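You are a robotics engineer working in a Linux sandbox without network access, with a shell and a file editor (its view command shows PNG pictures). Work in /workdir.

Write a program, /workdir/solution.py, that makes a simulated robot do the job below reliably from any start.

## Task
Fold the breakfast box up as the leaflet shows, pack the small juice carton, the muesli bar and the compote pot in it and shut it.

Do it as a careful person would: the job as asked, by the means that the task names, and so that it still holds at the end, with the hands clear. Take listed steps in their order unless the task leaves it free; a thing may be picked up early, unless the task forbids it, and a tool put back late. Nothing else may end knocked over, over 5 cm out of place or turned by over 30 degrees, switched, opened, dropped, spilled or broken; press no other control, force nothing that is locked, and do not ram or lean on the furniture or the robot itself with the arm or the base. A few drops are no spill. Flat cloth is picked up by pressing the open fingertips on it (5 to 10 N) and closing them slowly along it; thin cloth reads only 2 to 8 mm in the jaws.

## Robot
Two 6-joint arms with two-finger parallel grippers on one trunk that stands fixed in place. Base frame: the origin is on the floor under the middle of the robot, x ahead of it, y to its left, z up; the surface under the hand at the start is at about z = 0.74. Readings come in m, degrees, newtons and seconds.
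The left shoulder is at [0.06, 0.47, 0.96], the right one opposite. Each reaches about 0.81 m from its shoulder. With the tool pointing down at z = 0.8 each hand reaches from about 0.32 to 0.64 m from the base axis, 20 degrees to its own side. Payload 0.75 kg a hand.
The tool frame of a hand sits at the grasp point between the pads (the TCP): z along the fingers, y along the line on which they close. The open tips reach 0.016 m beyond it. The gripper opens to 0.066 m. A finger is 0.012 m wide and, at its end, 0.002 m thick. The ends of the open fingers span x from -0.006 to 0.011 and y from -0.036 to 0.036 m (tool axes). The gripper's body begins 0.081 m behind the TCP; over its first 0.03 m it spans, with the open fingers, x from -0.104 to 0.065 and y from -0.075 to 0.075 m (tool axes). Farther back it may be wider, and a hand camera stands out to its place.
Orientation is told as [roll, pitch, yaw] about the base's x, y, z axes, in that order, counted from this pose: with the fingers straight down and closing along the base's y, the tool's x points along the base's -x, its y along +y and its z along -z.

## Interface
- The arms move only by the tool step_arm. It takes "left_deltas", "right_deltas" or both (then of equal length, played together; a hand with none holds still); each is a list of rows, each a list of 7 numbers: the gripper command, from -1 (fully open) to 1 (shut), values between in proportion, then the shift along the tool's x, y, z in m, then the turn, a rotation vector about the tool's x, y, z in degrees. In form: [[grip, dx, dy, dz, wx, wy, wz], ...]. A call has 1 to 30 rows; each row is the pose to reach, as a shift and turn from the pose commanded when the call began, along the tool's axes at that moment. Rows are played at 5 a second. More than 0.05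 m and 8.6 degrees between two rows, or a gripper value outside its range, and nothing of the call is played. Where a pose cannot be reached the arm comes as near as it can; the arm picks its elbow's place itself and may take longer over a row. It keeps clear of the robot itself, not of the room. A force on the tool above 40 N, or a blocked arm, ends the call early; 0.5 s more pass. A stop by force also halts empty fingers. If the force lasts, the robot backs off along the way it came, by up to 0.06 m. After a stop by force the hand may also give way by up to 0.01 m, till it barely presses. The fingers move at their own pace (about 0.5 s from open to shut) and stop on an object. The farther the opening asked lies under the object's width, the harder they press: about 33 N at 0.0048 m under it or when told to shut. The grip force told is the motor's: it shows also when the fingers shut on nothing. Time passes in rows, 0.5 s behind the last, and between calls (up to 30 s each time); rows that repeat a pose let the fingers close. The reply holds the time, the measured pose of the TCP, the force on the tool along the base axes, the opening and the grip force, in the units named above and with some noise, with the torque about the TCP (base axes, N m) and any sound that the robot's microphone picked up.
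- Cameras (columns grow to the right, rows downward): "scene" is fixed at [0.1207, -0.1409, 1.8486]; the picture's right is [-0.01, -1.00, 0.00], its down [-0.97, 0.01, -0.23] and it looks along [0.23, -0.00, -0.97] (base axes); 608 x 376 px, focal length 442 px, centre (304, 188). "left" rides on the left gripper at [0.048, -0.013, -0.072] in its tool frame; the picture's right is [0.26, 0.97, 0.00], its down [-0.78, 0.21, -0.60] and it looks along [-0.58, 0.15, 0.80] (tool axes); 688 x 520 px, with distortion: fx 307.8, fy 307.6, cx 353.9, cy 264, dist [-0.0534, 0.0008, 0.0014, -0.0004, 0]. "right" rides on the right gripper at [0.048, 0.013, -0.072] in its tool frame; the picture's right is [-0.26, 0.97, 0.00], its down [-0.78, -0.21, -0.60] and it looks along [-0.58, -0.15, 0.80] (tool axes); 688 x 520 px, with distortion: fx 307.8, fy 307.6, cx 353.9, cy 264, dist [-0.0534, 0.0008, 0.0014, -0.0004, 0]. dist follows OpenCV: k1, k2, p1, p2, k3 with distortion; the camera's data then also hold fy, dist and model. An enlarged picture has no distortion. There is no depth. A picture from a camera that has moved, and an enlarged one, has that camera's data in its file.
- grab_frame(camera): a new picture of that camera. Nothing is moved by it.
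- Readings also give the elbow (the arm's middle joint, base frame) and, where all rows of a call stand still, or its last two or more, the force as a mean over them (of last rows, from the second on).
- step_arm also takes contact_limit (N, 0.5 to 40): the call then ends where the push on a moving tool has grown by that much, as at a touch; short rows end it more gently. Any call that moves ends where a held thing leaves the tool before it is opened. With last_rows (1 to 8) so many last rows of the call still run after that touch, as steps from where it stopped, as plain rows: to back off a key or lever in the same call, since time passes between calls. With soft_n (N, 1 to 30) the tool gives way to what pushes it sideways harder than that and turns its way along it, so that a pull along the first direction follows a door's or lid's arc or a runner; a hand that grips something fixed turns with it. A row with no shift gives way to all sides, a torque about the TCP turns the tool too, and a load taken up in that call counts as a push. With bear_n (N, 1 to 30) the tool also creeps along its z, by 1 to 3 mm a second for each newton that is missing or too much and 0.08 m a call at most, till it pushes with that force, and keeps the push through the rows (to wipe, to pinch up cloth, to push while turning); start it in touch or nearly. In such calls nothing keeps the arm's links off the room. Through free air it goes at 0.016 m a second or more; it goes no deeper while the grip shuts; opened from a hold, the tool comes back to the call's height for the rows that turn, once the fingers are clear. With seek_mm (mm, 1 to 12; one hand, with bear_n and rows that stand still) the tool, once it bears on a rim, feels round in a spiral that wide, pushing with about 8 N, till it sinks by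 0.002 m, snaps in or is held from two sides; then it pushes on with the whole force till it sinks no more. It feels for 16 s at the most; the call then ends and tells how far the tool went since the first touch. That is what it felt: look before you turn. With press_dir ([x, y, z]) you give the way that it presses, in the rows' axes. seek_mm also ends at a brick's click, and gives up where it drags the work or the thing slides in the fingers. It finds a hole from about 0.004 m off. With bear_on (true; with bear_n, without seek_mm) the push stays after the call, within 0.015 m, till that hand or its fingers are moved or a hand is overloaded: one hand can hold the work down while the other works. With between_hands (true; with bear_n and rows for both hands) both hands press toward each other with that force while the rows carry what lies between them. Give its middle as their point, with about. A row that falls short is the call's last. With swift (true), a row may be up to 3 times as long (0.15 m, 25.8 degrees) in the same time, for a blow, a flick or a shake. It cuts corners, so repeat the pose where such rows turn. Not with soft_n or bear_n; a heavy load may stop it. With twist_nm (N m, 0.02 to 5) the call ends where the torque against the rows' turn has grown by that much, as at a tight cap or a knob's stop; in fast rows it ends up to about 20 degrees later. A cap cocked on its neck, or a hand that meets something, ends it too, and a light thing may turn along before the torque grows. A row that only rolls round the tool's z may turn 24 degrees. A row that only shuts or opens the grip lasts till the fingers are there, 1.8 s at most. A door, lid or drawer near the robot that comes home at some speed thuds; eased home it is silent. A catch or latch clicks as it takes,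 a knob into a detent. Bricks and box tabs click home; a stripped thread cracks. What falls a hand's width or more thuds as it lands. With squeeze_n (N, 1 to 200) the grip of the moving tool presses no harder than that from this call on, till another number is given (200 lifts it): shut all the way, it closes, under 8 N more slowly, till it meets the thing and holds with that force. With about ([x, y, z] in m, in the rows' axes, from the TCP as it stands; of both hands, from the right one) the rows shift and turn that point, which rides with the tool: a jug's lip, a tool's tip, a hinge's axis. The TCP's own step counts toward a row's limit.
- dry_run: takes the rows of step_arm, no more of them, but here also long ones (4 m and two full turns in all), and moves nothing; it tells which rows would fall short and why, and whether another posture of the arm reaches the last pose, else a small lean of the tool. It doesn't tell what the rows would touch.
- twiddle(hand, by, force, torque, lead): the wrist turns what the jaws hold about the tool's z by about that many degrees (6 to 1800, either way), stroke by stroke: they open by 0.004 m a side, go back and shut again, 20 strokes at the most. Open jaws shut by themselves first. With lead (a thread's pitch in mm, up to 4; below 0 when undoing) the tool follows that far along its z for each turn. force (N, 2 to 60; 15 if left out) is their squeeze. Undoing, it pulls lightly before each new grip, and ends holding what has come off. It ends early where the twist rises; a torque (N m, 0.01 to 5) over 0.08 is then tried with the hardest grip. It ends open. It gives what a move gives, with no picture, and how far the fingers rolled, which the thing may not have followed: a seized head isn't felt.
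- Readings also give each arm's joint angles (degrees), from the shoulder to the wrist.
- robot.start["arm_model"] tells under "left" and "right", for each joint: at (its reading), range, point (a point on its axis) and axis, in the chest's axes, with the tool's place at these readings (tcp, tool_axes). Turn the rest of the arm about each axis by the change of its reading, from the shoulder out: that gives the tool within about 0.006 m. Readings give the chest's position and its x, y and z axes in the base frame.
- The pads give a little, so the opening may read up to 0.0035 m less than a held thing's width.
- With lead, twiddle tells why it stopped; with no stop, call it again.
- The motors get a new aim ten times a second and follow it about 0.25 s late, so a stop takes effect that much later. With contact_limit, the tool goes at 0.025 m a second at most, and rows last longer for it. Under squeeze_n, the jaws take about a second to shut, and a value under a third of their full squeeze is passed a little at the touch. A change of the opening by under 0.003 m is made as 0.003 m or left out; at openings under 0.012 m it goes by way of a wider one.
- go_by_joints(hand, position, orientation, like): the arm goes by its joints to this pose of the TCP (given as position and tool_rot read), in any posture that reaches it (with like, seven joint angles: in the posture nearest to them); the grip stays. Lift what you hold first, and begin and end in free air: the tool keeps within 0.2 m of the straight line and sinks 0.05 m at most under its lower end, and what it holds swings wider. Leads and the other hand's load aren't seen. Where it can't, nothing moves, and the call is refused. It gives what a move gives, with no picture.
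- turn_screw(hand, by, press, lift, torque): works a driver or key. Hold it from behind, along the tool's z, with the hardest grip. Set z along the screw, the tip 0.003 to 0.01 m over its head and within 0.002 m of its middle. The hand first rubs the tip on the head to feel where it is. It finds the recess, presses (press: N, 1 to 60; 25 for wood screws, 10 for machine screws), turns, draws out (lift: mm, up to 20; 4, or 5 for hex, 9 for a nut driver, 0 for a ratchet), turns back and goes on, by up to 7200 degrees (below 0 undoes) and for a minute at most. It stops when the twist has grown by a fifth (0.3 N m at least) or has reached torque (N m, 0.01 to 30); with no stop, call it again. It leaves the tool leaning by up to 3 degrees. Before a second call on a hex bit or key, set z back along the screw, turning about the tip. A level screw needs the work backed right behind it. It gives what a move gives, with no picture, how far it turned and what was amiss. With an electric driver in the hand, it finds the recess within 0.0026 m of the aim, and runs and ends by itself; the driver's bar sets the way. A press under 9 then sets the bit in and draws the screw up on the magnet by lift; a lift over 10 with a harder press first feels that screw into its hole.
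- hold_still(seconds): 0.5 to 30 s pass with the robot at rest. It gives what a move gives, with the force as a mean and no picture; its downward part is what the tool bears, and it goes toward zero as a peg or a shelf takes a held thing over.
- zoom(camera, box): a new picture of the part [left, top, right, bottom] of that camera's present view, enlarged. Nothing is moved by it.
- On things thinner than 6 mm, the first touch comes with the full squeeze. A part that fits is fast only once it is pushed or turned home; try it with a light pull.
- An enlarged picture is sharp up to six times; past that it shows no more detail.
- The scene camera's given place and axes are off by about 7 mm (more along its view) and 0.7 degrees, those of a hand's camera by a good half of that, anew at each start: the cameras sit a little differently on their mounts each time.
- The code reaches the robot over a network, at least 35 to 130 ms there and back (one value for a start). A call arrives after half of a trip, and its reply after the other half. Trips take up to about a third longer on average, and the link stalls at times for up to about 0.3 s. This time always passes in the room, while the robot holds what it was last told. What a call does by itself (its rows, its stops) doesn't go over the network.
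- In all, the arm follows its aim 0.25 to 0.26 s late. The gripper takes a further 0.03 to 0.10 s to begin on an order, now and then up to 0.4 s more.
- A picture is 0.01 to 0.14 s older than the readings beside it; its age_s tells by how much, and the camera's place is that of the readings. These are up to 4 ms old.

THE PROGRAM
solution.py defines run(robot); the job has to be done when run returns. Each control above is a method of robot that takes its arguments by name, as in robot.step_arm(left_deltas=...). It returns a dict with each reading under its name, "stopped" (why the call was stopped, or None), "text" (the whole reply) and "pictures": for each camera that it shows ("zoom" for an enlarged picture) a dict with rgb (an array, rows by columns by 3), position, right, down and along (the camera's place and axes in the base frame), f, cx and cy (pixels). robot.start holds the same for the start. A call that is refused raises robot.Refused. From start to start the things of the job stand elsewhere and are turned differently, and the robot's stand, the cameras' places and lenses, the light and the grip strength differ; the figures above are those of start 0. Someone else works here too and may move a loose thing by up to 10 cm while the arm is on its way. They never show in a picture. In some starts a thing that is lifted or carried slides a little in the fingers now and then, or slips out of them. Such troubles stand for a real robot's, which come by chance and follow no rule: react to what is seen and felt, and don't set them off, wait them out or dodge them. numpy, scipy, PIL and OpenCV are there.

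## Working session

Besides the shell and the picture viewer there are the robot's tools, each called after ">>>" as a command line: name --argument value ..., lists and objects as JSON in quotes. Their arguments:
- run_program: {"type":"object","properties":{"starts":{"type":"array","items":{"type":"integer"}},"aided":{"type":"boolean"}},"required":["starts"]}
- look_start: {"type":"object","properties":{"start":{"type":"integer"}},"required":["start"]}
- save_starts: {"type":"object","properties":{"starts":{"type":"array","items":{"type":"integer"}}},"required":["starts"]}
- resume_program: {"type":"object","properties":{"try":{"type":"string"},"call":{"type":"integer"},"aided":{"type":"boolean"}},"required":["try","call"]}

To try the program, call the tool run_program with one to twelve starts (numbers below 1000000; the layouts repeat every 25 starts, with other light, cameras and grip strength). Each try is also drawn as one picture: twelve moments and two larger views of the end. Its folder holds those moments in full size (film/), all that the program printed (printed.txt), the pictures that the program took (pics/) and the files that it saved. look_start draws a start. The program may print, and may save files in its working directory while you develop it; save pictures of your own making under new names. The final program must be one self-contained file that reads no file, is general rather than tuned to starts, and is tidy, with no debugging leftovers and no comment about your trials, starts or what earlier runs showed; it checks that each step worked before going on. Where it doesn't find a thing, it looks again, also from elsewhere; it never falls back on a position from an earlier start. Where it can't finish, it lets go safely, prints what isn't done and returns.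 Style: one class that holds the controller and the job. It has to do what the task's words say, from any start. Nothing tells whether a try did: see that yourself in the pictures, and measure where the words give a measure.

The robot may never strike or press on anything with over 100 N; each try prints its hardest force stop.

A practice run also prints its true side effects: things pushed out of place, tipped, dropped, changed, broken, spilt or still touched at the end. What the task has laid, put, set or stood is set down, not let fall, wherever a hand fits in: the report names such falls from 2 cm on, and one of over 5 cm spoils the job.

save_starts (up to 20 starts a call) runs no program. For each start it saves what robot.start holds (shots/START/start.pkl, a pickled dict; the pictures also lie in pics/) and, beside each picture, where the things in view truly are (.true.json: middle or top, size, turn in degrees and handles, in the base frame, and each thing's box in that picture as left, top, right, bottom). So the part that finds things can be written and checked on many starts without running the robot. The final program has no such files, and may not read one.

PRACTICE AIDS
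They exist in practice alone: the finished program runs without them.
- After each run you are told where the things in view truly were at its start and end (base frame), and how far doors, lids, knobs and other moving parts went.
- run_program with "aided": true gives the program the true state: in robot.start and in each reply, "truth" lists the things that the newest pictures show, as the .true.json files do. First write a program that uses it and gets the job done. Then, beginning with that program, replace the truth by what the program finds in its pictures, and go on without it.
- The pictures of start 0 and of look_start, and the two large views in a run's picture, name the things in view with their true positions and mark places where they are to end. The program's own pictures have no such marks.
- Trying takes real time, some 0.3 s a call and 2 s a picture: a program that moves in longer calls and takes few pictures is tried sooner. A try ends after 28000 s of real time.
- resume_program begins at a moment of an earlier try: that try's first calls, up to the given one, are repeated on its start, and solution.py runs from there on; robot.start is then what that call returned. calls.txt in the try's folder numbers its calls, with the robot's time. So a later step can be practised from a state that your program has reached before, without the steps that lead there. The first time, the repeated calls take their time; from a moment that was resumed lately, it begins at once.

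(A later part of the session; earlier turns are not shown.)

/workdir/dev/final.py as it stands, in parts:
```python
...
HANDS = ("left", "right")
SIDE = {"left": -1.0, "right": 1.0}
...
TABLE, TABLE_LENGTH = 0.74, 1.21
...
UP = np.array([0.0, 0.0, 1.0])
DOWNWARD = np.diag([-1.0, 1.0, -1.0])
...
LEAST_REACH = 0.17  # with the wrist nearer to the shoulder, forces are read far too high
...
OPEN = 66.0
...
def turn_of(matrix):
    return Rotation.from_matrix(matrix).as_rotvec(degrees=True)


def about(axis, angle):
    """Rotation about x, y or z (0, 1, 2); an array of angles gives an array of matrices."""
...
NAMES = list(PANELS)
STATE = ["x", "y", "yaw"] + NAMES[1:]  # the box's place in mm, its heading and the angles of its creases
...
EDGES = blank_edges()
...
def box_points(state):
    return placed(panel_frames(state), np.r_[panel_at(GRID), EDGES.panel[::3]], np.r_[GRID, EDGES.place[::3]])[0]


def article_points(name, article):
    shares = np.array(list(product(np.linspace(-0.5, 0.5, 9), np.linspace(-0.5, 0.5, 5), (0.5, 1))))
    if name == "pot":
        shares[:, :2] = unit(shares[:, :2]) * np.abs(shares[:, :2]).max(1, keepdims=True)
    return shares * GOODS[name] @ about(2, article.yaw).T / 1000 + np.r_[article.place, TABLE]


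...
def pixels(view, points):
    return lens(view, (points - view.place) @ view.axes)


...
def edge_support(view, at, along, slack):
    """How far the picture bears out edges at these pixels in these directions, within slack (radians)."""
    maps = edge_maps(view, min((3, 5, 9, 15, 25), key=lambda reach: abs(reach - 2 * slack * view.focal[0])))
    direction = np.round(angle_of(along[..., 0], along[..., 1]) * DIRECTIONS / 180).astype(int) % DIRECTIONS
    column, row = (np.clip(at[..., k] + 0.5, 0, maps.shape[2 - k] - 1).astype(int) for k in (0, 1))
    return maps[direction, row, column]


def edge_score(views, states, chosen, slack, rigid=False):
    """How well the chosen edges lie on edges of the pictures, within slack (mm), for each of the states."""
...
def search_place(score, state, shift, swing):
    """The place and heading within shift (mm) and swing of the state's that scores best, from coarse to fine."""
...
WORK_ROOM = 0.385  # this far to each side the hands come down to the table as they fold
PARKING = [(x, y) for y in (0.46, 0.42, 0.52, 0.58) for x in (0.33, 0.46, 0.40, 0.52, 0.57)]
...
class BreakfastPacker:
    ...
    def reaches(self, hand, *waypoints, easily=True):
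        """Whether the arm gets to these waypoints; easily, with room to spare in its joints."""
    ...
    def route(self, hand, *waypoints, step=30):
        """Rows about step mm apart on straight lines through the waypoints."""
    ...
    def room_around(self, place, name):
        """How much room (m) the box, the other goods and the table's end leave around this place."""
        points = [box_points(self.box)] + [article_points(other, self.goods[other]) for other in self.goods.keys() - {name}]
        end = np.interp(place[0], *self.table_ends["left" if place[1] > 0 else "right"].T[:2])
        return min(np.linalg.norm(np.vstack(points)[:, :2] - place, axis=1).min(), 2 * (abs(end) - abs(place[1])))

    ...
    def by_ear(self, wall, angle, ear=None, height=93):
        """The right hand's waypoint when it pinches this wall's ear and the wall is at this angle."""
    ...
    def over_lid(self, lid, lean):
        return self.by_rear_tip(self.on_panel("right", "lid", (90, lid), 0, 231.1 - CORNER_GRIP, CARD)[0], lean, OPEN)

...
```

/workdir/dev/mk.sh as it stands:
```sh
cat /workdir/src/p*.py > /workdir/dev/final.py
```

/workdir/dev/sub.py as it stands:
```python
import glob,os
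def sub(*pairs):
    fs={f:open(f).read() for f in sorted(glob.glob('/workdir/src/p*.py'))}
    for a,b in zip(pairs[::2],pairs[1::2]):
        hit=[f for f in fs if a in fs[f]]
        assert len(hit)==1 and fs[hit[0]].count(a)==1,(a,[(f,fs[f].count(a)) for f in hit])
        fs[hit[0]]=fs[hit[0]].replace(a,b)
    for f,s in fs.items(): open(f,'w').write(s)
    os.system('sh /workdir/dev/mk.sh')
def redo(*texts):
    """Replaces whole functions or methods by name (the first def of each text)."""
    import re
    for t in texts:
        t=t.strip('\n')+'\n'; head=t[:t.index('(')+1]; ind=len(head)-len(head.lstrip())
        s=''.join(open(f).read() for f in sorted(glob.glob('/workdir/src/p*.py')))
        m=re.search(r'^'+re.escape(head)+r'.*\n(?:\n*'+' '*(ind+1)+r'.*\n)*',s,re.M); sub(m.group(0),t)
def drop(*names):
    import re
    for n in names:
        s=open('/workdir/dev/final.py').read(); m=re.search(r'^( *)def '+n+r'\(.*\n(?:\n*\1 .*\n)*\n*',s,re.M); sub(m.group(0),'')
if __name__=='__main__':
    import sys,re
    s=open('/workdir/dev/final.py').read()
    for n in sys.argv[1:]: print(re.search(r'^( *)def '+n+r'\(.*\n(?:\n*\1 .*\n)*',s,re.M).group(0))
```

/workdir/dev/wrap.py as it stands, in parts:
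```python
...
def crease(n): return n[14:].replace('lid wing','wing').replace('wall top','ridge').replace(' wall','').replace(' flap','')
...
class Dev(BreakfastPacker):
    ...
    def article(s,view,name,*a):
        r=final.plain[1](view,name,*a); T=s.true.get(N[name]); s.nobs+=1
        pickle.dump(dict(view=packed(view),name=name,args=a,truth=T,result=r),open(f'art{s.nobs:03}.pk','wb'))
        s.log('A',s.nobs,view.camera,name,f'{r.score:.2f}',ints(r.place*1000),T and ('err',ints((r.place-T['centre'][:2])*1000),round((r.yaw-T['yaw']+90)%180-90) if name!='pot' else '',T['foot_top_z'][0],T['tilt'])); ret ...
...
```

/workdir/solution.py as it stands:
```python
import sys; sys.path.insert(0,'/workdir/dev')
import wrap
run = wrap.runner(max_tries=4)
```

```bash
cd /workdir && cat src/p3_control.py
```

```text
# ---------------------------------------------------------------------------------------------------- the job

CAMERAS = HANDS + ("scene",)
REST = {hand: np.array([0.27, -0.49 * side, 0.93]) for hand, side in SIDE.items()}
# How far off a camera's data may be: its arm's six joints, its place (mm) and its axes.
USUAL_ERRORS = np.array([[1.2, 0.8, 0.8, 3, 1.5, 3] + [shift] * 3 + [swing] * 3
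                         for shift, swing in ((4, 0.35), (4, 0.35), (10, 0.6))])
# Poses over the flat blank: x, distance from its middle to the hand's side, z, roll, pitch, yaw.
SIGHTING_POSES = [(0.38, 0.14, 0.89, 10, 0, 0), (0.36, 0.16, 0.85, 40, -10, -20), (0.33, 0.08, 0.85, 25, -15, 30),
                  (0.36, 0.10, 0.86, 5, 5, 90), (0.40, 0.02, 0.85, 40, -15, 70), (0.42, 0.10, 0.84, 20, 10, 0)]
# Poses from which a hand's camera looks over the table: x, distance to the hand's side, yaw, tilt.
SURVEY_POSES = [(0.42, 0.36, 10, 28), (0.30, 0.42, 0, 0), (0.40, 0.52, -10, 25), (0.36, 0.2, 20, 10), (0.33, 0.07, 40, 0)]
WORK_ROOM = 0.385  # this far to each side the hands come down to the table as they fold
PARKING = [(x, y) for y in (0.46, 0.42, 0.52, 0.58) for x in (0.33, 0.46, 0.40, 0.52, 0.57)]
GRASP_HEIGHT = {"bar": 4, "juice": 18, "pot": 22}
PACKED = {"bar": (-32, 31, 12, 20), "juice": (-33, -20, 25, -15), "pot": (54, 6, 24, 0)}  # fingertips' X, Y, z, lean
END = {"back": 1, "front": -1}
LID_BACK = -34
TUCK_RANGE = (0, 76)  # where the tuck flap can be at rest
SHUTTING_PLACE = (360, -15, -90)
CORNER_GRIP = 36
# A wall's angle as it is folded by its ear, the ear's angle there, and the slant of the fingers on the ear.
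WALL_STROKE = np.array([(0, 42, 8), (15, 40, 16), (30, 35, 25), (45, 28, 33), (60, 22, 40), (80, 14, 43), (110, -3, 43),
                        (148, -24, 43), (156, -33, 43)])


class BreakfastPacker:
    """A waypoint is (place of the fingertips, tool axes, gap in mm); None keeps the value before it."""

    def __init__(self, robot):
        self.robot, self.reply = robot, robot.start
        self.errors = {camera: np.zeros(12) for camera in CAMERAS}
        self.goal, self.command, self.trend, self.trim, self.mount = {}, {}, {}, {}, {}
        self.gap = dict.fromkeys(HANDS, OPEN)
        self.holds = dict.fromkeys(HANDS)
        self.take_over()
        for hand in HANDS:
            view, (tcp, axes) = make_view(robot.start["pictures"][hand]), self.command[hand]
            self.mount[hand] = ((view.place - tcp) @ axes, axes.T @ view.axes)
        self.scene = robot.start["pictures"]["scene"]
        self.box = np.r_[330.0, -30, -90, np.zeros(len(STATE) - 3)]
        self.leaflet = np.zeros((0, 3))
        self.goods = {}
        self.table_ends = self.grasp = None
        self.clicks = self.tries = 0

    # ------------------------------------------------------------------------------------------------ moving

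    def call(self, name, **arguments):
        reply = getattr(self.robot, name)(**arguments)
        if "left_position" in reply:
            self.reply = reply
        self.clicks += reply["text"].count("click")
        return reply

    def joints(self, hand):
        """The joint readings, sharpened by the finer reading of the tool's place."""
        q = np.delete(self.reply[f"{hand}_joint angles"], 2)
        axes = Rotation.from_euler("xyz", self.reply[f"{hand}_tool_rot"], degrees=True).as_matrix() @ DOWNWARD
        finer = joints_for(hand, np.array(self.reply[f"{hand}_position"]), axes, q) if q[2] > 20 else q
        return finer if np.abs(finer - q).max() < 0.5 else q

    def pose(self, hand):
        return tip_pose(hand, self.joints(hand) + self.errors[hand][:6])

    def aim(self, hand):
        return tip_pose(hand, self.goal[hand] + self.errors[hand][:6])

    def width(self, hand):
        return 1000 * self.reply[f"{hand}_width"]

    def check_pinch(self, hand):
        if not 0.3 < self.width(hand) < 9:
            raise RuntimeError(f"the card is not between the {hand} hand's fingers")

    def take_over(self):
        """Goes on from where the hands are, as the robot does after a stop."""
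        for hand in HANDS:
            self.goal[hand] = self.joints(hand)
            self.command[hand] = arm(hand, self.goal[hand])[:2]
            self.trend[hand], self.trim[hand] = np.zeros(6), np.zeros(6)

    def solve(self, hand, tip, axes, gap):
        """The joint readings at which the fingertips truly are at this waypoint."""
        q = joints_for(hand, tip - axes @ TIP, axes) - self.errors[hand][:6]
        if np.any((q < JOINT_RANGE[:, 0]) | (q > JOINT_RANGE[:, 1])):
            raise RuntimeError(f"a pose is beyond the {hand} arm's joints")
        if headroom(tip, axes, gap) < 0:
            raise RuntimeError(f"the {hand} hand would meet the table or the robot")
        return q

    def reaches(self, hand, *waypoints, easily=True):
        """Whether the arm gets to these waypoints; easily, with room to spare in its joints."""
        try:
            postures = [self.solve(hand, *waypoint) for waypoint in waypoints]
        except RuntimeError:
            return False
        return not easily or all(q[4] > LEAST_BEND and max(abs(q[3]), abs(q[5])) < 165
                                 and np.linalg.norm((arm(hand, q)[3] - shoulder(hand))[:2]) > LEAST_REACH for q in postures)

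    def within_reach(self, hand, tip, axes, easily=True):
        """The first place from this one toward the hand's rest that it reaches with these axes."""
        places = (tip + share * (REST[hand] - tip) for share in np.arange(0, 1, 0.02))
        return next((place for place in places if self.reaches(hand, (place, axes, self.gap[hand]), easily=easily)), tip)

    def route(self, hand, *waypoints, step=30):
        """Rows about step mm apart on straight lines through the waypoints."""
        rows, start = [], (*self.aim(hand), self.gap[hand])
        for waypoint in waypoints:
            end = [old if new is None else new for old, new in zip(start, waypoint)]
            shift, swing = end[0] - start[0], turn_of(start[1].T @ end[1])
            count = int(max(np.linalg.norm(shift) * 1000 / step, np.linalg.norm(swing) / min(step / 2, 7))) + 1
            rows += [(start[0] + shift * k / count, start[1] @ turn(swing * k / count), end[2])
                     for k in range(1, count + 1)]
            start = end
        return rows

    def orders(self, hand, rows, push, pressing):
        """The commands that make up for sag and friction along these rows and add a push (N)."""
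        q, trend = self.goal[hand], self.trend[hand]
        if np.abs(self.joints(hand) - q).max() < 1.5 and not self.trim[hand].any():
            q = self.joints(hand)
        orders = [(*self.command[hand], self.gap[hand])]
        for k, row in enumerate(rows):
            before, q = q, self.solve(hand, *row)
            force = push * min((k + 1) / 3, 1) if pressing else push
            motion, levers = q - before, jacobian(hand, q)
            if pressing and np.any(push):
                trend, motion = 0, np.degrees(np.linalg.solve(levers, np.r_[0.005 * unit(push), 0, 0, 0]))
            trend = np.clip(np.where(motion * trend < 0, 0, trend) + motion / (JOINT_LAG / 2 + 0.05), -1, 1)
            ahead = JOINT_LAG * trend - sag(hand, q) + np.degrees(force @ levers[:3] / JOINT_STIFFNESS)
            orders.append((*arm(hand, q + ahead + self.trim[hand])[:2], row[2]))
        return orders, q, trend

    def play(self, routes, pushes=None, pressing=False, **options):
        """Plays the rows of one hand or both. A stop raises an error."""
        length = max(map(len, routes.values()))
        plans = {hand: self.orders(hand, rows + rows[-1:] * (length - len(rows)), (pushes or {}).get(hand, 0 * UP),
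                                   pressing) for hand, rows in routes.items()}
        steps = {hand: [(a, b[0] - a[0], turn_of(a[1].T @ b[1]), b[2]) for a, b in zip(plan[0], plan[0][1:])]
                 for hand, plan in plans.items()}
        parts = np.max([[int(max(np.linalg.norm(shift) / 0.048, np.linalg.norm(swing) / 8.4)) + 1
                         for _, shift, swing, _ in own] for own in steps.values()], axis=0)
        orders = {hand: [(a[0] + shift * k / count, a[1] @ turn(swing * k / count), gap)
                         for (a, shift, swing, gap), count in zip(own, parts) for k in range(1, count + 1)]
                  for hand, own in steps.items()}
        for first in range(0, parts.sum(), 30):
            deltas = {}
            for hand, own in orders.items():
                tcp, axes = self.command[hand]
                deltas[f"{hand}_deltas"] = [np.r_[1 - 2 * gap / OPEN, (place - tcp) @ axes, turn_of(axes.T @ to)].tolist()
                                            for place, to, gap in own[first:first + 30]]
            text = self.drive("step_arm", **deltas, **options)
            for hand, own in orders.items():
                *self.command[hand], self.gap[hand] = own[first:first + 30][-1]
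                if f"{hand} hand out of reach" in text:
                    self.command[hand] = arm(hand, self.joints(hand) - sag(hand, self.joints(hand)))[:2]
                    self.anchor(hand)
        for hand, plan in plans.items():
            _, self.goal[hand], self.trend[hand] = plan

    def drive(self, name, **arguments):
        reply = self.call(name, **arguments)
        if reply["stopped"]:
            self.take_over()
            raise RuntimeError(reply["stopped"])
        return reply["text"]

    def move(self, hand, *waypoints, step=30, push=0 * UP, **options):
        self.play({hand: self.route(hand, *waypoints, step=step)}, {hand: push}, **options)

    def shift(self, hand, by, **options):
        """Moves the hand from where it truly is by this much (mm), as far as it reaches."""
        tip = self.within_reach(hand, self.pose(hand)[0] + by / 1000, self.aim(hand)[1], easily=False)
        self.move(hand, (tip, None, None), **options)

    def press(self, hand, tip, force, step=3, **options):
        rows = self.route(hand, (tip, None, None), step=step)
        self.play({hand: rows + rows[-1:] * (3 - len(rows))}, {hand: -force * UP}, pressing=True, **options)

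    def settle(self, hand):
        """In free air, works off what the hand is left away from its aim."""
        for _ in range(3):
            if np.linalg.norm(self.pose(hand)[0] - self.aim(hand)[0]) < 0.002:
                return
            left_over = self.goal[hand] - self.joints(hand)
            self.trim[hand] += 0.8 * left_over
            reversing = (left_over * self.trend[hand] < 0) & (np.abs(left_over) > 0.15)
            self.trend[hand] = np.where(reversing, np.sign(left_over) / 2, self.trend[hand])
            self.move(hand, (None, None, None))

    def grip(self, hand, gap, squeeze=200):
        self.gap[hand] = gap
        self.drive("step_arm", squeeze_n=squeeze, **{f"{hand}_deltas": [[1 - 2 * gap / OPEN] + [0.0] * 6] * 3})

    def wait(self, seconds):
        self.call("hold_still", seconds=seconds)

    def obstacles(self, hand):
        """Points on the box, the goods, the leaflet and the other hand."""
        tip, axes = self.aim(OTHER[hand])
        points = [box_points(self.box), hand_points(self.gap[OTHER[hand]]) @ axes.T + tip]
        return np.vstack(points + [article_points(*article) for article in self.goods.items()] + [self.leaflet])

    def detour(self, hand, tip, axes, gap):
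        """Rows that lead to a waypoint by the joints, as far around the obstacles as is needed."""
        gap = self.gap[hand] if gap is None else gap
        start, end = self.goal[hand], self.solve(hand, tip, axes, gap)
        home = joints_for(hand, np.array([0.33, -0.38 * SIDE[hand], 0.85]), DOWNWARD)
        obstacles, widest = self.obstacles(hand), max(gap, self.gap[hand])
        enough = min(20, clearance(*self.aim(hand), widest, obstacles) - 2, clearance(tip, axes, widest, obstacles) - 2)
        share = np.linspace(0, 1, 201)[:, None]
        bulge, choices = np.clip(4 * np.minimum(share, 1 - share), 0, 1), []
        for homeward, upward in ((0, 0), (0, 6), (0.3, 0), (0.3, 8), (0.7, 0), (0, 16), (1, 0), (1, 14)):
            path = start + (end - start) * np.clip(1.6 * share - 0.3, 0, 1)
            path[:, :3] += bulge * (homeward * (home - path)[:, :3] - [0, upward, 0])
            spent = np.cumsum(np.r_[0, np.abs(np.diff(path, axis=0) / [4, 4, 5, 7, 7, 8]).max(1) + 1e-9])
            picks = np.minimum(np.searchsorted(spent, np.linspace(0, spent[-1], int(spent[-1]) + 2)[1:]), 200)
            rows = [(*tip_pose(hand, q + self.errors[hand][:6]), gap) for q in path[picks]]
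            choices.append((min(clearance(*row[:2], widest, obstacles) for row in rows), rows))
            if choices[-1][0] >= enough:
                break
        self.trim[hand] = np.zeros(6)
        return max(choices, key=lambda choice: choice[0])[1]

    def travel(self, hand, tip, axes, gap=None):
        self.play({hand: self.detour(hand, tip, axes, gap)})

    def go_to_look(self, hand, tip, axes):
        """Takes the open hand as near to this pose as it reaches, and lets it come to rest."""
        self.travel(hand, self.within_reach(hand, tip, axes), axes, OPEN)
        self.wait(0.5)

    def rest(self, *hands, outward=0.0):
        self.play({hand: self.detour(hand, REST[hand] - [0, outward * SIDE[hand], 0], DOWNWARD, OPEN) for hand in hands})

    def anchor(self, hand):
        """Orders the present command as an absolute pose, so that the steps after it count from a known one."""
        tcp, axes = self.command[hand]
        angles = Rotation.from_matrix(axes @ DOWNWARD).as_euler("xyz", degrees=True)
        self.drive("go_by_joints", hand=hand, position=tcp.tolist(), orientation=angles.tolist(),
                   like=list(self.reply[f"{hand}_joint angles"]))

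    def let_go(self, hand, gap=40, back=55):
        self.shift(hand, 0 * UP)
        self.grip(hand, gap)
        self.holds[hand] = None
        self.shift(hand, -back * self.aim(hand)[1][:, 2])

    def withdraw(self):
        """After trouble: sets down what is carried, lets go, and draws both hands back as far as they can."""
        for hand in sorted(HANDS, key=lambda hand: self.holds[hand] is not None):
            for _ in range(3):
                with suppress(RuntimeError, self.robot.Refused):
                    if self.holds[hand] in GOODS and self.carries(hand):
                        self.shift(hand, 1000 * max(TABLE + 0.1 - self.pose(hand)[0][2], 0) * UP, step=15)
                        self.park(hand)
                    elif self.pose(hand)[0][2] < 0.95:
                        self.let_go(hand, min(self.width(hand) + 16, OPEN), 70)
                        self.shift(hand, 25 * UP)
                    self.holds[hand] = None
                    self.anchor(hand)
                    break

    # ------------------------------------------------------------------------------------------------ the box frame

    def angle(self, crease):
        return self.box[STATE.index(crease)]

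    def vector(self, hand, x, y, z):
        return about(2, self.box[2]) @ [SIDE[hand] * x, y, z]

    def spot(self, hand, x, y, z):
        return (np.r_[self.box[:2], 1000 * TABLE] + self.vector(hand, x, y, z)) / 1000

    def tool(self, hand, azimuth, pitch, roll=0, lean=0):
        """Axes of a tool that comes from its side (azimuth above 0: from the front), camera up, leant toward -Y."""
        side = SIDE[hand]
        return (about(2, self.box[2]) @ about(0, lean) @ about(2, 90 - side * (90 + azimuth)) @ about(1, -90 - pitch)
                @ about(2, side * roll))

    def at(self, hand, x, y, z, axes=None, gap=None):
        return self.spot(hand, x, y, z), axes, gap

    def on_panel(self, hand, name, angles, x, y, above=0):
        """A point of the blank and its panel's axes, with the creases from the floor to that panel at these angles."""
        state, crease = self.box.copy(), name
        for angle in angles[::-1]:
            state[STATE.index(crease)], crease = angle, PANELS[crease][0]
        axes, origin = (part[0, NAMES.index(name)] for part in panel_frames(state))
        return (origin + axes @ [SIDE[hand] * x, y, above]) / 1000, axes

    # ------------------------------------------------------------------------------------------------ seeing

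    def camera_pose(self, view, errors):
        """Where a picture was truly taken from, given its camera's errors."""
        place, axes = view.mount
        place, axes = place + errors[6:9] / 1000, turn(errors[9:]) @ axes
        if view.camera == "scene":
            return place, axes
        tcp, tool = arm(view.camera, view.joints + errors[:6])[:2]
        return tcp + tool @ place, tool @ axes

    def view_of(self, camera, picture):
        view = make_view(picture)
        view.camera, view.mount = camera, self.mount.get(camera, (view.place, view.axes))
        view.joints = self.joints(camera) if camera in HANDS else None
        view.place, view.axes = self.camera_pose(view, self.errors[camera])
        return view

    def look(self, camera, points=None):
        """A new picture with the robot blanked out; given points, enlarged to them."""
        if points is None:
            view = self.view_of(camera, self.call("grab_frame", camera=camera)["pictures"][camera])
        else:
            frame = frame_around(self.view_of(camera, self.scene), points)
            view = self.view_of(camera, self.call("zoom", camera=camera, box=frame)["pictures"]["zoom"])
        hide(view, [PLATE], 2)
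        for hand in HANDS:
            tip, axes = self.pose(hand)
            pieces = hand_pieces(self.width(hand)) @ axes.T + tip
            if hand == camera:
                hide(view, pieces[:FINGER_PIECES], 10)
            else:
                hide(view, [*pieces, *arm_pieces(hand, self.joints(hand) + self.errors[hand][:6])], 2)
        return view

    def survey(self):
        """Pictures of the whole table: from the scene camera, then from the hands."""
        self.rest(*HANDS)
        yield self.look("scene")
        for side in (-1, 1):
            yield self.look("scene", np.array(list(product((0.2, 0.8), (-0.1 * side, 0.6 * side), [TABLE]))))
        for hand in HANDS[::-1]:
            for x, y, yaw, tilt in SURVEY_POSES:
                axes = about(2, SIDE[hand] * yaw) @ about(1, -tilt) @ DOWNWARD
                self.go_to_look(hand, np.array([x, -SIDE[hand] * y, 1.0]), axes)
                yield self.look(hand)
            self.rest(hand)

    def find_blank(self):
        for view in self.survey():
            state = search_box([view], self.box, carried_by("floor"), 220, 65)
            fit = refine_box([view], state, np.r_[30, 30, 10, np.full(len(STATE) - 3, 0.01)])
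            if fit.share > 0.33:
                self.box = fit.state
                return
        raise RuntimeError("the flat box is not in sight")

    def sight(self, camera):
        """A picture of the flat blank and the blank's pose in it, in a list that is empty if the fit is poor."""
        view = self.look(camera, box_points(self.box) if camera == "scene" else None)
        axes, origin = view.axes.T @ about(2, self.box[2]), (self.spot("right", 0, 0, 0) - view.place) @ view.axes
        fits = [sight_blank(view, axes, origin, (70, 40, 24, 12, 6, 3, 3)[first:]) for first in (3, 1, 0)]
        good = [(view, fit) for fit in fits if fit and fit.hits > 60 and fit.share > 0.6]
        return sorted(good, key=lambda sighting: -sighting[1].hits)[:1]

    def fit_errors(self, sightings):
        """Finds the errors of joints and cameras, and the blank's place, that explain these sightings."""
        floor = np.diag(np.repeat([0.0004, 0.0015], 3) ** 2)
        weights = [np.linalg.cholesky(np.linalg.inv(np.linalg.inv(fit.information) + floor)).T for _, fit in sightings]

        def misfit(values):
            errors = dict(zip(CAMERAS, values[3:].reshape(3, 12)))
            parts = [(values[:3] - self.box[:3]) / [40, 40, 5], values[3:] / USUAL_ERRORS.ravel()]
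            for (view, fit), weight in zip(sightings, weights):
                place, axes = self.camera_pose(view, errors[view.camera])
                swing = axes.T @ about(2, values[2]) @ fit.axes.T
                shift = swing @ (fit.middle - fit.origin) + (np.r_[values[:2] / 1000, TABLE] - place) @ axes - fit.middle
                parts.append(weight @ np.r_[shift, np.radians(turn_of(swing))])
            return np.concatenate(parts)

        values = least_squares(misfit, np.concatenate([self.box[:3], *self.errors.values()]), loss="soft_l1", f_scale=2,
                               ftol=1e-4).x
        self.box[:3], self.errors = values[:3], dict(zip(CAMERAS, values[3:].reshape(3, 12)))

    def calibrate(self):
        """Measures the arms' and cameras' errors against the flat blank, which must lie still meanwhile."""
        self.errors = {camera: np.zeros(12) for camera in CAMERAS}
        self.rest(*HANDS)
        for hand in HANDS:
            self.anchor(hand)
        self.find_blank()
        self.rest(*HANDS)
        before = self.sight("scene")
        sightings = before.copy()
        for hand, side in SIDE.items():
            for x, y, z, roll, pitch, yaw in SIGHTING_POSES:
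                tip = np.array([x, self.box[1] / 1000 - side * y, z + 0.015 * self.tries])
                axes = about(0, side * roll) @ about(1, pitch) @ about(2, side * yaw) @ DOWNWARD
                self.go_to_look(hand, tip, axes)
                sightings += self.sight(hand)
                self.fit_errors(sightings)
            self.stand_by(hand)
            sightings += self.sight(hand)
            self.fit_errors(sightings)
            self.rest(hand)
        moved = any(np.linalg.norm(a.origin - b.origin) > 0.008 for (_, a), (_, b) in zip(before, self.sight("scene")))
        return not moved and all(sum(view.camera == hand for view, _ in sightings) >= 4 for hand in HANDS)

    def find_table(self):
        views = []
        for outward in (0.11 - 0.03 * self.tries, 0):
            self.rest(*HANDS, outward=outward)
            views += map(self.look, HANDS)
        self.table_ends = find_table_ends(views + [self.look("scene")])
        return bool(self.table_ends)

    def look_around(self):
        """Looks for the leaflet and for the goods whose places are not known; after trouble, more thoroughly."""
        scores = dict.fromkeys(GOODS.keys() - self.goods.keys(), 0.42)
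        for view in self.survey():
            for name in scores:
                article = find_article(view, name, (0.2, -0.66), (0.82, 0.6), 3)
                if article.score > scores[name]:
                    self.goods[name], scores[name] = article, article.score
            scores = {name: score for name, score in scores.items() if score < 0.52 + 0.1 * self.tries}
            if not len(self.leaflet) and (place := find_leaflet(view)) is not None:
                self.leaflet = leaflet_points(place)
            if len(self.leaflet) and not scores:
                break
        self.rest(*HANDS)
        return len(self.goods) == len(GOODS)

    def stand_by(self, *hands, high=False):
        """Takes the hands to the box's sides, from where their cameras see it; from high up, its open lid too."""
        height, pitch, gap = (0.22, 12, OPEN) if high else (0.135, 30, None)
        middle = np.r_[np.clip(self.box[:2] / 1000, (0.33, -0.15), (0.42, 0.15)), TABLE + height]
        self.play({hand: self.detour(hand, middle - [0, 0.25 * SIDE[hand], 0],
                                     about(2, -90 - self.box[2]) @ self.tool(hand, 0, pitch), gap) for hand in hands})

    def observe(self, creases=(), shift=12):
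        """Measures the box anew. Creases maps those that have been worked on to the range that each may lie in."""
        creases = dict(creases)
        for name, limits in creases.items():
            self.box[STATE.index(name)] = np.mean(limits)
        for effort in range(4):
            free = [hand for hand in HANDS if not self.holds[hand]]
            if effort > 1 and free:
                self.stand_by(*free, high=effort > 2)
            if effort != 1:
                views = [self.look("scene", box_points(self.box) if effort < 3 else None), *map(self.look, HANDS)]
            fit = track_box(views, self.box, creases, 120 if effort else shift)
            if fit.share > 0.33 - 0.015 * effort and max(fit.unsure[[0, 1, 2, *map(STATE.index, creases)]]) < 4 + effort:
                self.box = fit.state
                return
        raise RuntimeError("the box does not look as it should")
```

```bash
cd /workdir && awk 'length>120{print FILENAME": "FNR": "$0}' src/*.py; python - <<'EOF'
import ast,re,collections
s=open('/workdir/dev/final.py').read()
t=ast.parse(s)
names=set()
for n in ast.walk(t):
    if isinstance(n,(ast.FunctionDef,ast.ClassDef)): names.add(n.name)
    if isinstance(n,(ast.Import,ast.ImportFrom)):
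        for a in n.names: names.add(a.asname or a.name)
for n in t.body:
    if isinstance(n,ast.Assign):
        for x in ast.walk(n.targets[0]):
            if isinstance(x,ast.Name): names.add(x.id)
print('unused',[n for n in names if len(re.findall(r'\b'+re.escape(n)+r'\b',s))<2])
for f in ast.walk(t):
    if isinstance(f,ast.FunctionDef):
        st={x.id for x in ast.walk(f) if isinstance(x,ast.Name) and isinstance(x.ctx,ast.Store)}|{a.arg for a in f.args.args}
        ld={x.id for x in ast.walk(f) if isinstance(x,ast.Name) and isinstance(x.ctx,ast.Load)}
        u=st-ld-{'_','self'}
        if u: print(f.name,u)
print(re.findall(r'.*(?:truth|open\(|import |print\().*',s))
EOF
```

```text
src/p1_geometry.py: 293:     options = np.array([ends @ about(2, yaw).T + [0, y, 0] for yaw in range(-10, 11) for y in np.arange(-0.2, 0.2, 0.005)])
src/p1_geometry.py: 294:     support = sum(edge_support(view, pixels(view, options), pixels(view, options + [0.01, 0, 0]) - pixels(view, options),
src/p2_vision.py: 10:     return SimpleNamespace(rgb=rgb, gray=gray, grain=np.median(np.abs(np.gradient(gray, axis=1))[gray >= np.median(gray)]),
src/p2_vision.py: 105:     weight = np.minimum(length, 1) * np.where(EDGES.folds[chosen], np.clip(np.abs(states[:, 2 + panel]) / 80, 0.2, 0.7), 1)
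src/p2_vision.py: 222:     return search_place(lambda states, step: edge_score(views, states, chosen[::4 if step > 6 else 2], 0.8 * step, True),
src/p2_vision.py: 246:     leeway = np.array([4, 4, 4] + [6 if name in creases else 0.3 if name.startswith(HANDS) else 2 for name in NAMES[1:]])
src/p2_vision.py: 293:         fits = np.interp(hue, [0.1, 0.22, 0.62, 0.76], [0, 1, 1, 0]) * np.interp((red - blue) / (red + 12), [0.3, 0.45], [0, 1])
src/p2_vision.py: 298:     """In the plane of an article's top: where its colour is due (above 0) and where not, and the same for brightness."""
src/p3_control.py: 12: SURVEY_POSES = [(0.42, 0.36, 10, 28), (0.30, 0.42, 0, 0), (0.40, 0.52, -10, 25), (0.36, 0.2, 20, 10), (0.33, 0.07, 40, 0)]
src/p3_control.py: 99:                                  and np.linalg.norm((arm(hand, q)[3] - shoulder(hand))[:2]) > LEAST_REACH for q in postures)
src/p3_control.py: 104:         return next((place for place in places if self.reaches(hand, (place, axes, self.gap[hand]), easily=easily)), tip)
src/p3_control.py: 151:                 deltas[f"{hand}_deltas"] = [np.r_[1 - 2 * gap / OPEN, (place - tcp) @ axes, turn_of(axes.T @ to)].tolist()
src/p3_control.py: 235:         self.play({hand: self.detour(hand, REST[hand] - [0, outward * SIDE[hand], 0], DOWNWARD, OPEN) for hand in hands})
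src/p3_control.py: 369:                 shift = swing @ (fit.middle - fit.origin) + (np.r_[values[:2] / 1000, TABLE] - place) @ axes - fit.middle
src/p3_control.py: 444:             if fit.share > 0.33 - 0.015 * effort and max(fit.unsure[[0, 1, 2, *map(STATE.index, creases)]]) < 4 + effort:
src/p4_job.py: 70:         points = [box_points(self.box)] + [article_points(other, self.goods[other]) for other in self.goods.keys() - {name}]
src/p4_job.py: 77:         places = sorted(np.multiply(PARKING, [1, -SIDE[hand]]), key=lambda place: -min(self.room_around(place, name), 0.07))
src/p4_job.py: 98:         return (np.abs(article_points(name, article)[:, 1]).min() < WORK_ROOM or self.room_around(article.place, name) < 0.06
src/p4_job.py: 191:             self.play({hand: self.route(hand, (self.pose(hand)[0] + lift * UP, None, None), step=15) for hand in routes})
src/p4_job.py: 279:         way_back = [self.by_ear(wall, *stage) for stage in ((135, -17, 93), (120, -12, 91), (105, -10, 89), (91, -10, 87))]
src/p4_job.py: 292:         self.play({"left": self.route("left", *[on_wall(154, 1)] * 7, step=4), "right": self.route("right", pressed, step=10)},
src/p4_job.py: 576:         """The right hand's waypoint with one fingertip on the lid and one on the tuck flap, equally far from their crease."""
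src/p4_job.py: 599:         self.move(hand, *[self.across_corner(70, 112 - spread, spread) for spread in (5, 10, 15, 20)], self.over_lid(72, 10))
unused ['run', '__init__']
['from contextlib import suppress', 'from itertools import product', 'from types import SimpleNamespace', 'import cv2', 'import numpy as np', 'from scipy.optimize import least_squares', 'from scipy.spatial.transform import Rotation', '                print(f"Trouble: {trouble}")', '            print(f"Trouble: {trouble}")', '        print("Not done: " + ", ".join(step[0] for step in steps) if steps else "The box is folded, packed and shut.")']
```

```bash
cd /workdir && sed -n 290,297p src/p1_geometry.py; echo ---; sed -n 6,14p src/p2_vision.py; echo ---; sed -n 218,224p src/p2_vision.py; echo; sed -n 1,40p src/p1_geometry.py
```

```text
def find_table_ends(views):
    """For each hand, points along the table's end on its side, or None."""
    ends = np.array(list(product(np.arange(0.26, 0.7, 0.01), (TABLE_LENGTH / 2, -TABLE_LENGTH / 2), [TABLE])))
    options = np.array([ends @ about(2, yaw).T + [0, y, 0] for yaw in range(-10, 11) for y in np.arange(-0.2, 0.2, 0.005)])
    support = sum(edge_support(view, pixels(view, options), pixels(view, options + [0.01, 0, 0]) - pixels(view, options),
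                               0.012) for view in views)
    scores = np.sqrt(np.maximum(support.reshape(len(options), -1, 2).mean(1), 0.01).prod(1))
    return {hand: options[scores.argmax(), k::2] for k, hand in enumerate(HANDS)} if scores.max() > 0.3 else None
---
def make_view(picture):
    left, _, right = np.linalg.svd(np.array([picture["right"], picture["down"], picture["along"]], float).T)
    rgb = np.asarray(picture["rgb"], np.float32)
    gray = np.log(cv2.GaussianBlur(rgb.mean(2), (0, 0), 0.8) + 8)
    return SimpleNamespace(rgb=rgb, gray=gray, grain=np.median(np.abs(np.gradient(gray, axis=1))[gray >= np.median(gray)]),
                           place=np.array(picture["position"], float), axes=left @ right, dist=picture.get("dist"),
                           focal=np.array([picture["f"], picture.get("fy", picture["f"])]),
                           centre=np.array([picture["cx"], picture["cy"]]) - 0.5,
                           free=np.ones(rgb.shape[:2], np.uint8), maps={})
---


def search_box(views, state, panels, shift, swing):
    chosen = np.flatnonzero(panels[EDGES.panel])
    return search_place(lambda states, step: edge_score(views, states, chosen[::4 if step > 6 else 2], 0.8 * step, True),
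                        state, shift, swing)


"""Folds the breakfast box, packs the juice, the bar and the pot in it, and shuts it.

The base frame is in metres. The box frame is in millimetres: its origin is the middle of the box's floor, X points
to the right, Y toward the lid. Where a hand is named, X points to that hand's side. Angles are in degrees.
"""
from contextlib import suppress
from itertools import product
from types import SimpleNamespace

import cv2
import numpy as np
from scipy.optimize import least_squares
from scipy.spatial.transform import Rotation

# ---------------------------------------------------------------------------------------------------- the robot

HANDS = ("left", "right")
SIDE = {"left": -1.0, "right": 1.0}
OTHER = {"left": "right", "right": "left"}
TABLE, TABLE_LENGTH = 0.74, 1.21
PLATE = np.array(list(product((-0.2, 0.174), (-0.6, 0.6), (0.79, 0.84))))  # the plate that carries the arms
UP = np.array([0.0, 0.0, 1.0])
DOWNWARD = np.diag([-1.0, 1.0, -1.0])
FLANGE = np.array([[0.0, 0.0, 1.0], [0.0, 1.0, 0.0], [-1.0, 0.0, 0.0]])
UPPER_ARM, FOREARM, WRIST, ELBOW_BEND = 0.3059, 0.300, 0.1998, 11.31
JOINT_RANGE = np.array([[-175, 175], [-104, 70], [14, 176], [-175, 175], [-105, 126], [-175, 175]])
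LEAST_BEND = 14  # a straighter wrist has to spin to follow a path
LEAST_REACH = 0.17  # with the wrist nearer to the shoulder, forces are read far too high
JOINT_LAG = np.array([0.12, 0.73, 0.42, 0.19, 0.24, 0.16])  # how far friction keeps a joint behind its command
JOINT_STIFFNESS = np.array([86.0, 190.0, 190.0, 30.0, 80.0, 8.0])  # N m per radian
TIP = np.array([0.003, 0.0, 0.016])  # between the fingertips, in the tool frame
OPEN = 66.0
# Parts of a hand in mm: x from, x to, y from, y to, behind the tips from, to. A finger's y counts from its pad.
HAND_BLOCKS = [(-20, 20, -75, 75, 92, 120), (25, 65, -26, 26, 88, 115), (-104, -55, -22, 22, 100, 145),
               (-60, -20, -15, 15, 115, 150), (-30, 30, -35, 35, 120, 240)]
# Sections through a finger in mm: behind the tip, x from, x to, thickness.
FINGER_SECTIONS = [(0, -3, 8.5, 1), (18, -12, 11.5, 9), (36, -20, 14.5, 17), (54, -29, 17.5, 24), (66, -36, 29, 25),
                   (92, -28, 24, 25)]
FINGER_PIECES = 2 * len(FINGER_SECTIONS) - 2
```

```bash
cd /workdir/dev && cp final.py /tmp/before.py && cat > /tmp/e.py <<'EOF'
from sub import *
sub(
'''    options = np.array([ends @ about(2, yaw).T + [0, y, 0] for yaw in range(-10, 11) for y in np.arange(-0.2, 0.2, 0.005)])
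    support = sum(edge_support(view, pixels(view, options), pixels(view, options + [0.01, 0, 0]) - pixels(view, options),
                               0.012) for view in views)
''','''    options = np.array([ends @ about(2, yaw).T + [0, y, 0]
                        for yaw in range(-10, 11) for y in np.arange(-0.2, 0.2, 0.005)])
    support = sum(edge_support(view, pixels(view, options),
                               pixels(view, options + [0.01, 0, 0]) - pixels(view, options), 0.012) for view in views)
''',
'''    return SimpleNamespace(rgb=rgb, gray=gray, grain=np.median(np.abs(np.gradient(gray, axis=1))[gray >= np.median(gray)]),
''','''    return SimpleNamespace(rgb=rgb, gray=gray,
                           grain=np.median(np.abs(np.gradient(gray, axis=1))[gray >= np.median(gray)]),
''',
'''    weight = np.minimum(length, 1) * np.where(EDGES.folds[chosen], np.clip(np.abs(states[:, 2 + panel]) / 80, 0.2, 0.7), 1)
''','''    weight = np.minimum(length, 1) * np.where(EDGES.folds[chosen],
                                              np.clip(np.abs(states[:, 2 + panel]) / 80, 0.2, 0.7), 1)
''',
'''    return search_place(lambda states, step: edge_score(views, states, chosen[::4 if step > 6 else 2], 0.8 * step, True),
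                        state, shift, swing)
''','''    return search_place(
        lambda states, step: edge_score(views, states, chosen[::4 if step > 6 else 2], 0.8 * step, True),
        state, shift, swing)
''',
'''    leeway = np.array([4, 4, 4] + [6 if name in creases else 0.3 if name.startswith(HANDS) else 2 for name in NAMES[1:]])
''','''    leeway = np.array([4, 4, 4] + [6 if name in creases else 0.3 if name.startswith(HANDS) else 2
                                   for name in NAMES[1:]])
''',
'''        fits = np.interp(hue, [0.1, 0.22, 0.62, 0.76], [0, 1, 1, 0]) * np.interp((red - blue) / (red + 12), [0.3, 0.45], [0, 1])
''','''        fits = (np.interp(hue, [0.1, 0.22, 0.62, 0.76], [0, 1, 1, 0])
                * np.interp((red - blue) / (red + 12), [0.3, 0.45], [0, 1]))
''',
'''    """In the plane of an article's top: where its colour is due (above 0) and where not, and the same for brightness."""
''','''    """In the plane of an article's top: where its colour is due (above 0) and where not; the same for brightness."""
''',
'''(0.36, 0.2, 20, 10), (0.33, 0.07, 40, 0)]''','''(0.36, 0.2, 20, 10),
                (0.33, 0.07, 40, 0)]''',
'''> LEAST_REACH for q in postures)''','''> LEAST_REACH
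                                 for q in postures)''',
'''        return next((place for place in places if self.reaches(hand, (place, axes, self.gap[hand]), easily=easily)), tip)
''','''        return next((place for place in places
                     if self.reaches(hand, (place, axes, self.gap[hand]), easily=easily)), tip)
''',
'''                deltas[f"{hand}_deltas"] = [np.r_[1 - 2 * gap / OPEN, (place - tcp) @ axes, turn_of(axes.T @ to)].tolist()
                                            for place, to, gap in own[first:first + 30]]
''','''                deltas[f"{hand}_deltas"] = [
                    np.r_[1 - 2 * gap / OPEN, (place - tcp) @ axes, turn_of(axes.T @ to)].tolist()
                    for place, to, gap in own[first:first + 30]]
''',
'''[0, outward * SIDE[hand], 0], DOWNWARD, OPEN) for hand in hands})''','''[0, outward * SIDE[hand], 0], DOWNWARD, OPEN)
                   for hand in hands})''',
'''                shift = swing @ (fit.middle - fit.origin) + (np.r_[values[:2] / 1000, TABLE] - place) @ axes - fit.middle
''','''                shift = (swing @ (fit.middle - fit.origin) + (np.r_[values[:2] / 1000, TABLE] - place) @ axes
                         - fit.middle)
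''',
'''            if fit.share > 0.33 - 0.015 * effort and max(fit.unsure[[0, 1, 2, *map(STATE.index, creases)]]) < 4 + effort:
''','''            if (fit.share > 0.33 - 0.015 * effort
                    and max(fit.unsure[[0, 1, 2, *map(STATE.index, creases)]]) < 4 + effort):
''',
'''        points = [box_points(self.box)] + [article_points(other, self.goods[other]) for other in self.goods.keys() - {name}]
''','''        points = [box_points(self.box)] + [article_points(other, self.goods[other])
                                           for other in self.goods.keys() - {name}]
''',
'''        places = sorted(np.multiply(PARKING, [1, -SIDE[hand]]), key=lambda place: -min(self.room_around(place, name), 0.07))
''','''        places = sorted(np.multiply(PARKING, [1, -SIDE[hand]]),
                        key=lambda place: -min(self.room_around(place, name), 0.07))
''',
'''.min() < WORK_ROOM or self.room_around(article.place, name) < 0.06
''','''.min() < WORK_ROOM
                or self.room_around(article.place, name) < 0.06
''',
'''lift * UP, None, None), step=15) for hand in routes})''','''lift * UP, None, None), step=15)
                       for hand in routes})''',
'''        way_back = [self.by_ear(wall, *stage) for stage in''','''        way_back = [self.by_ear(wall, *stage)
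                    for stage in''',
'''step=4), "right": self.route("right", pressed, step=10)},
                  {"left": -17 * UP}, pressing=True)''','''step=4),
                   "right": self.route("right", pressed, step=10)}, {"left": -17 * UP}, pressing=True)''',
'''"""The right hand's waypoint with one fingertip on the lid and one on the tuck flap, equally far from their crease."""''',
'''"""A waypoint with one fingertip on the lid and one on the tuck flap, equally far from their crease."""''',
'''for spread in (5, 10, 15, 20)], self.over_lid(72, 10))''','''for spread in (5, 10, 15, 20)],
                  self.over_lid(72, 10))''')
EOF
PYTHONPATH=. python /tmp/e.py; awk 'length>120{print FILENAME": "FNR": "length}' ../src/*.py; python - <<'EOF'
import ast
def d(f):
    t=ast.parse(open(f).read())
    for n in ast.walk(t):
        if isinstance(n,(ast.FunctionDef,ast.ClassDef,ast.Module)) and ast.get_docstring(n): n.body=n.body[1:]
    return ast.dump(t)
print('same code:',d('/tmp/before.py')==d('/workdir/dev/final.py'))
EOF
timeout 550 python dry.py 'range(0,4)' 99 0.6 2>&1 | grep -E 'sim|False|Error'
```

```text
same code: True
0 sim 689s pics 122 cpu 11;   clear_goods True 55s {'bar0': (0.33, 0.46, 0, 0), 'pot1': (0.33, -0.46, 0, 0), 'juice2': (0.46, -0.46, 0, 0)}
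1 sim 703s pics 124 cpu 11;   clear_goods False 58s {'juice0': (0.33, -0.42, 180, 0), 'bar1': (0.33, 0.46, 0, 0), 'pot2': (0.46, -0.42, 0, 0)}
2 sim 708s pics 124 cpu 11;   clear_goods True 59s {'juice0': (0.46, -0.46, 0, 0), 'pot1': (0.33, -0.52, 0, 0), 'lleaf': -5, 'bar3': (0.46, 0.46, 112, 43)}
3 sim 715s pics 124 cpu 12; 
```

```bash
cd /workdir && cp solution.py dev/solution_wrapper.py && cp dev/final.py dev/final_081.py && cp dev/final.py solution.py && python -c "import solution"
```

```text
(no output)
```

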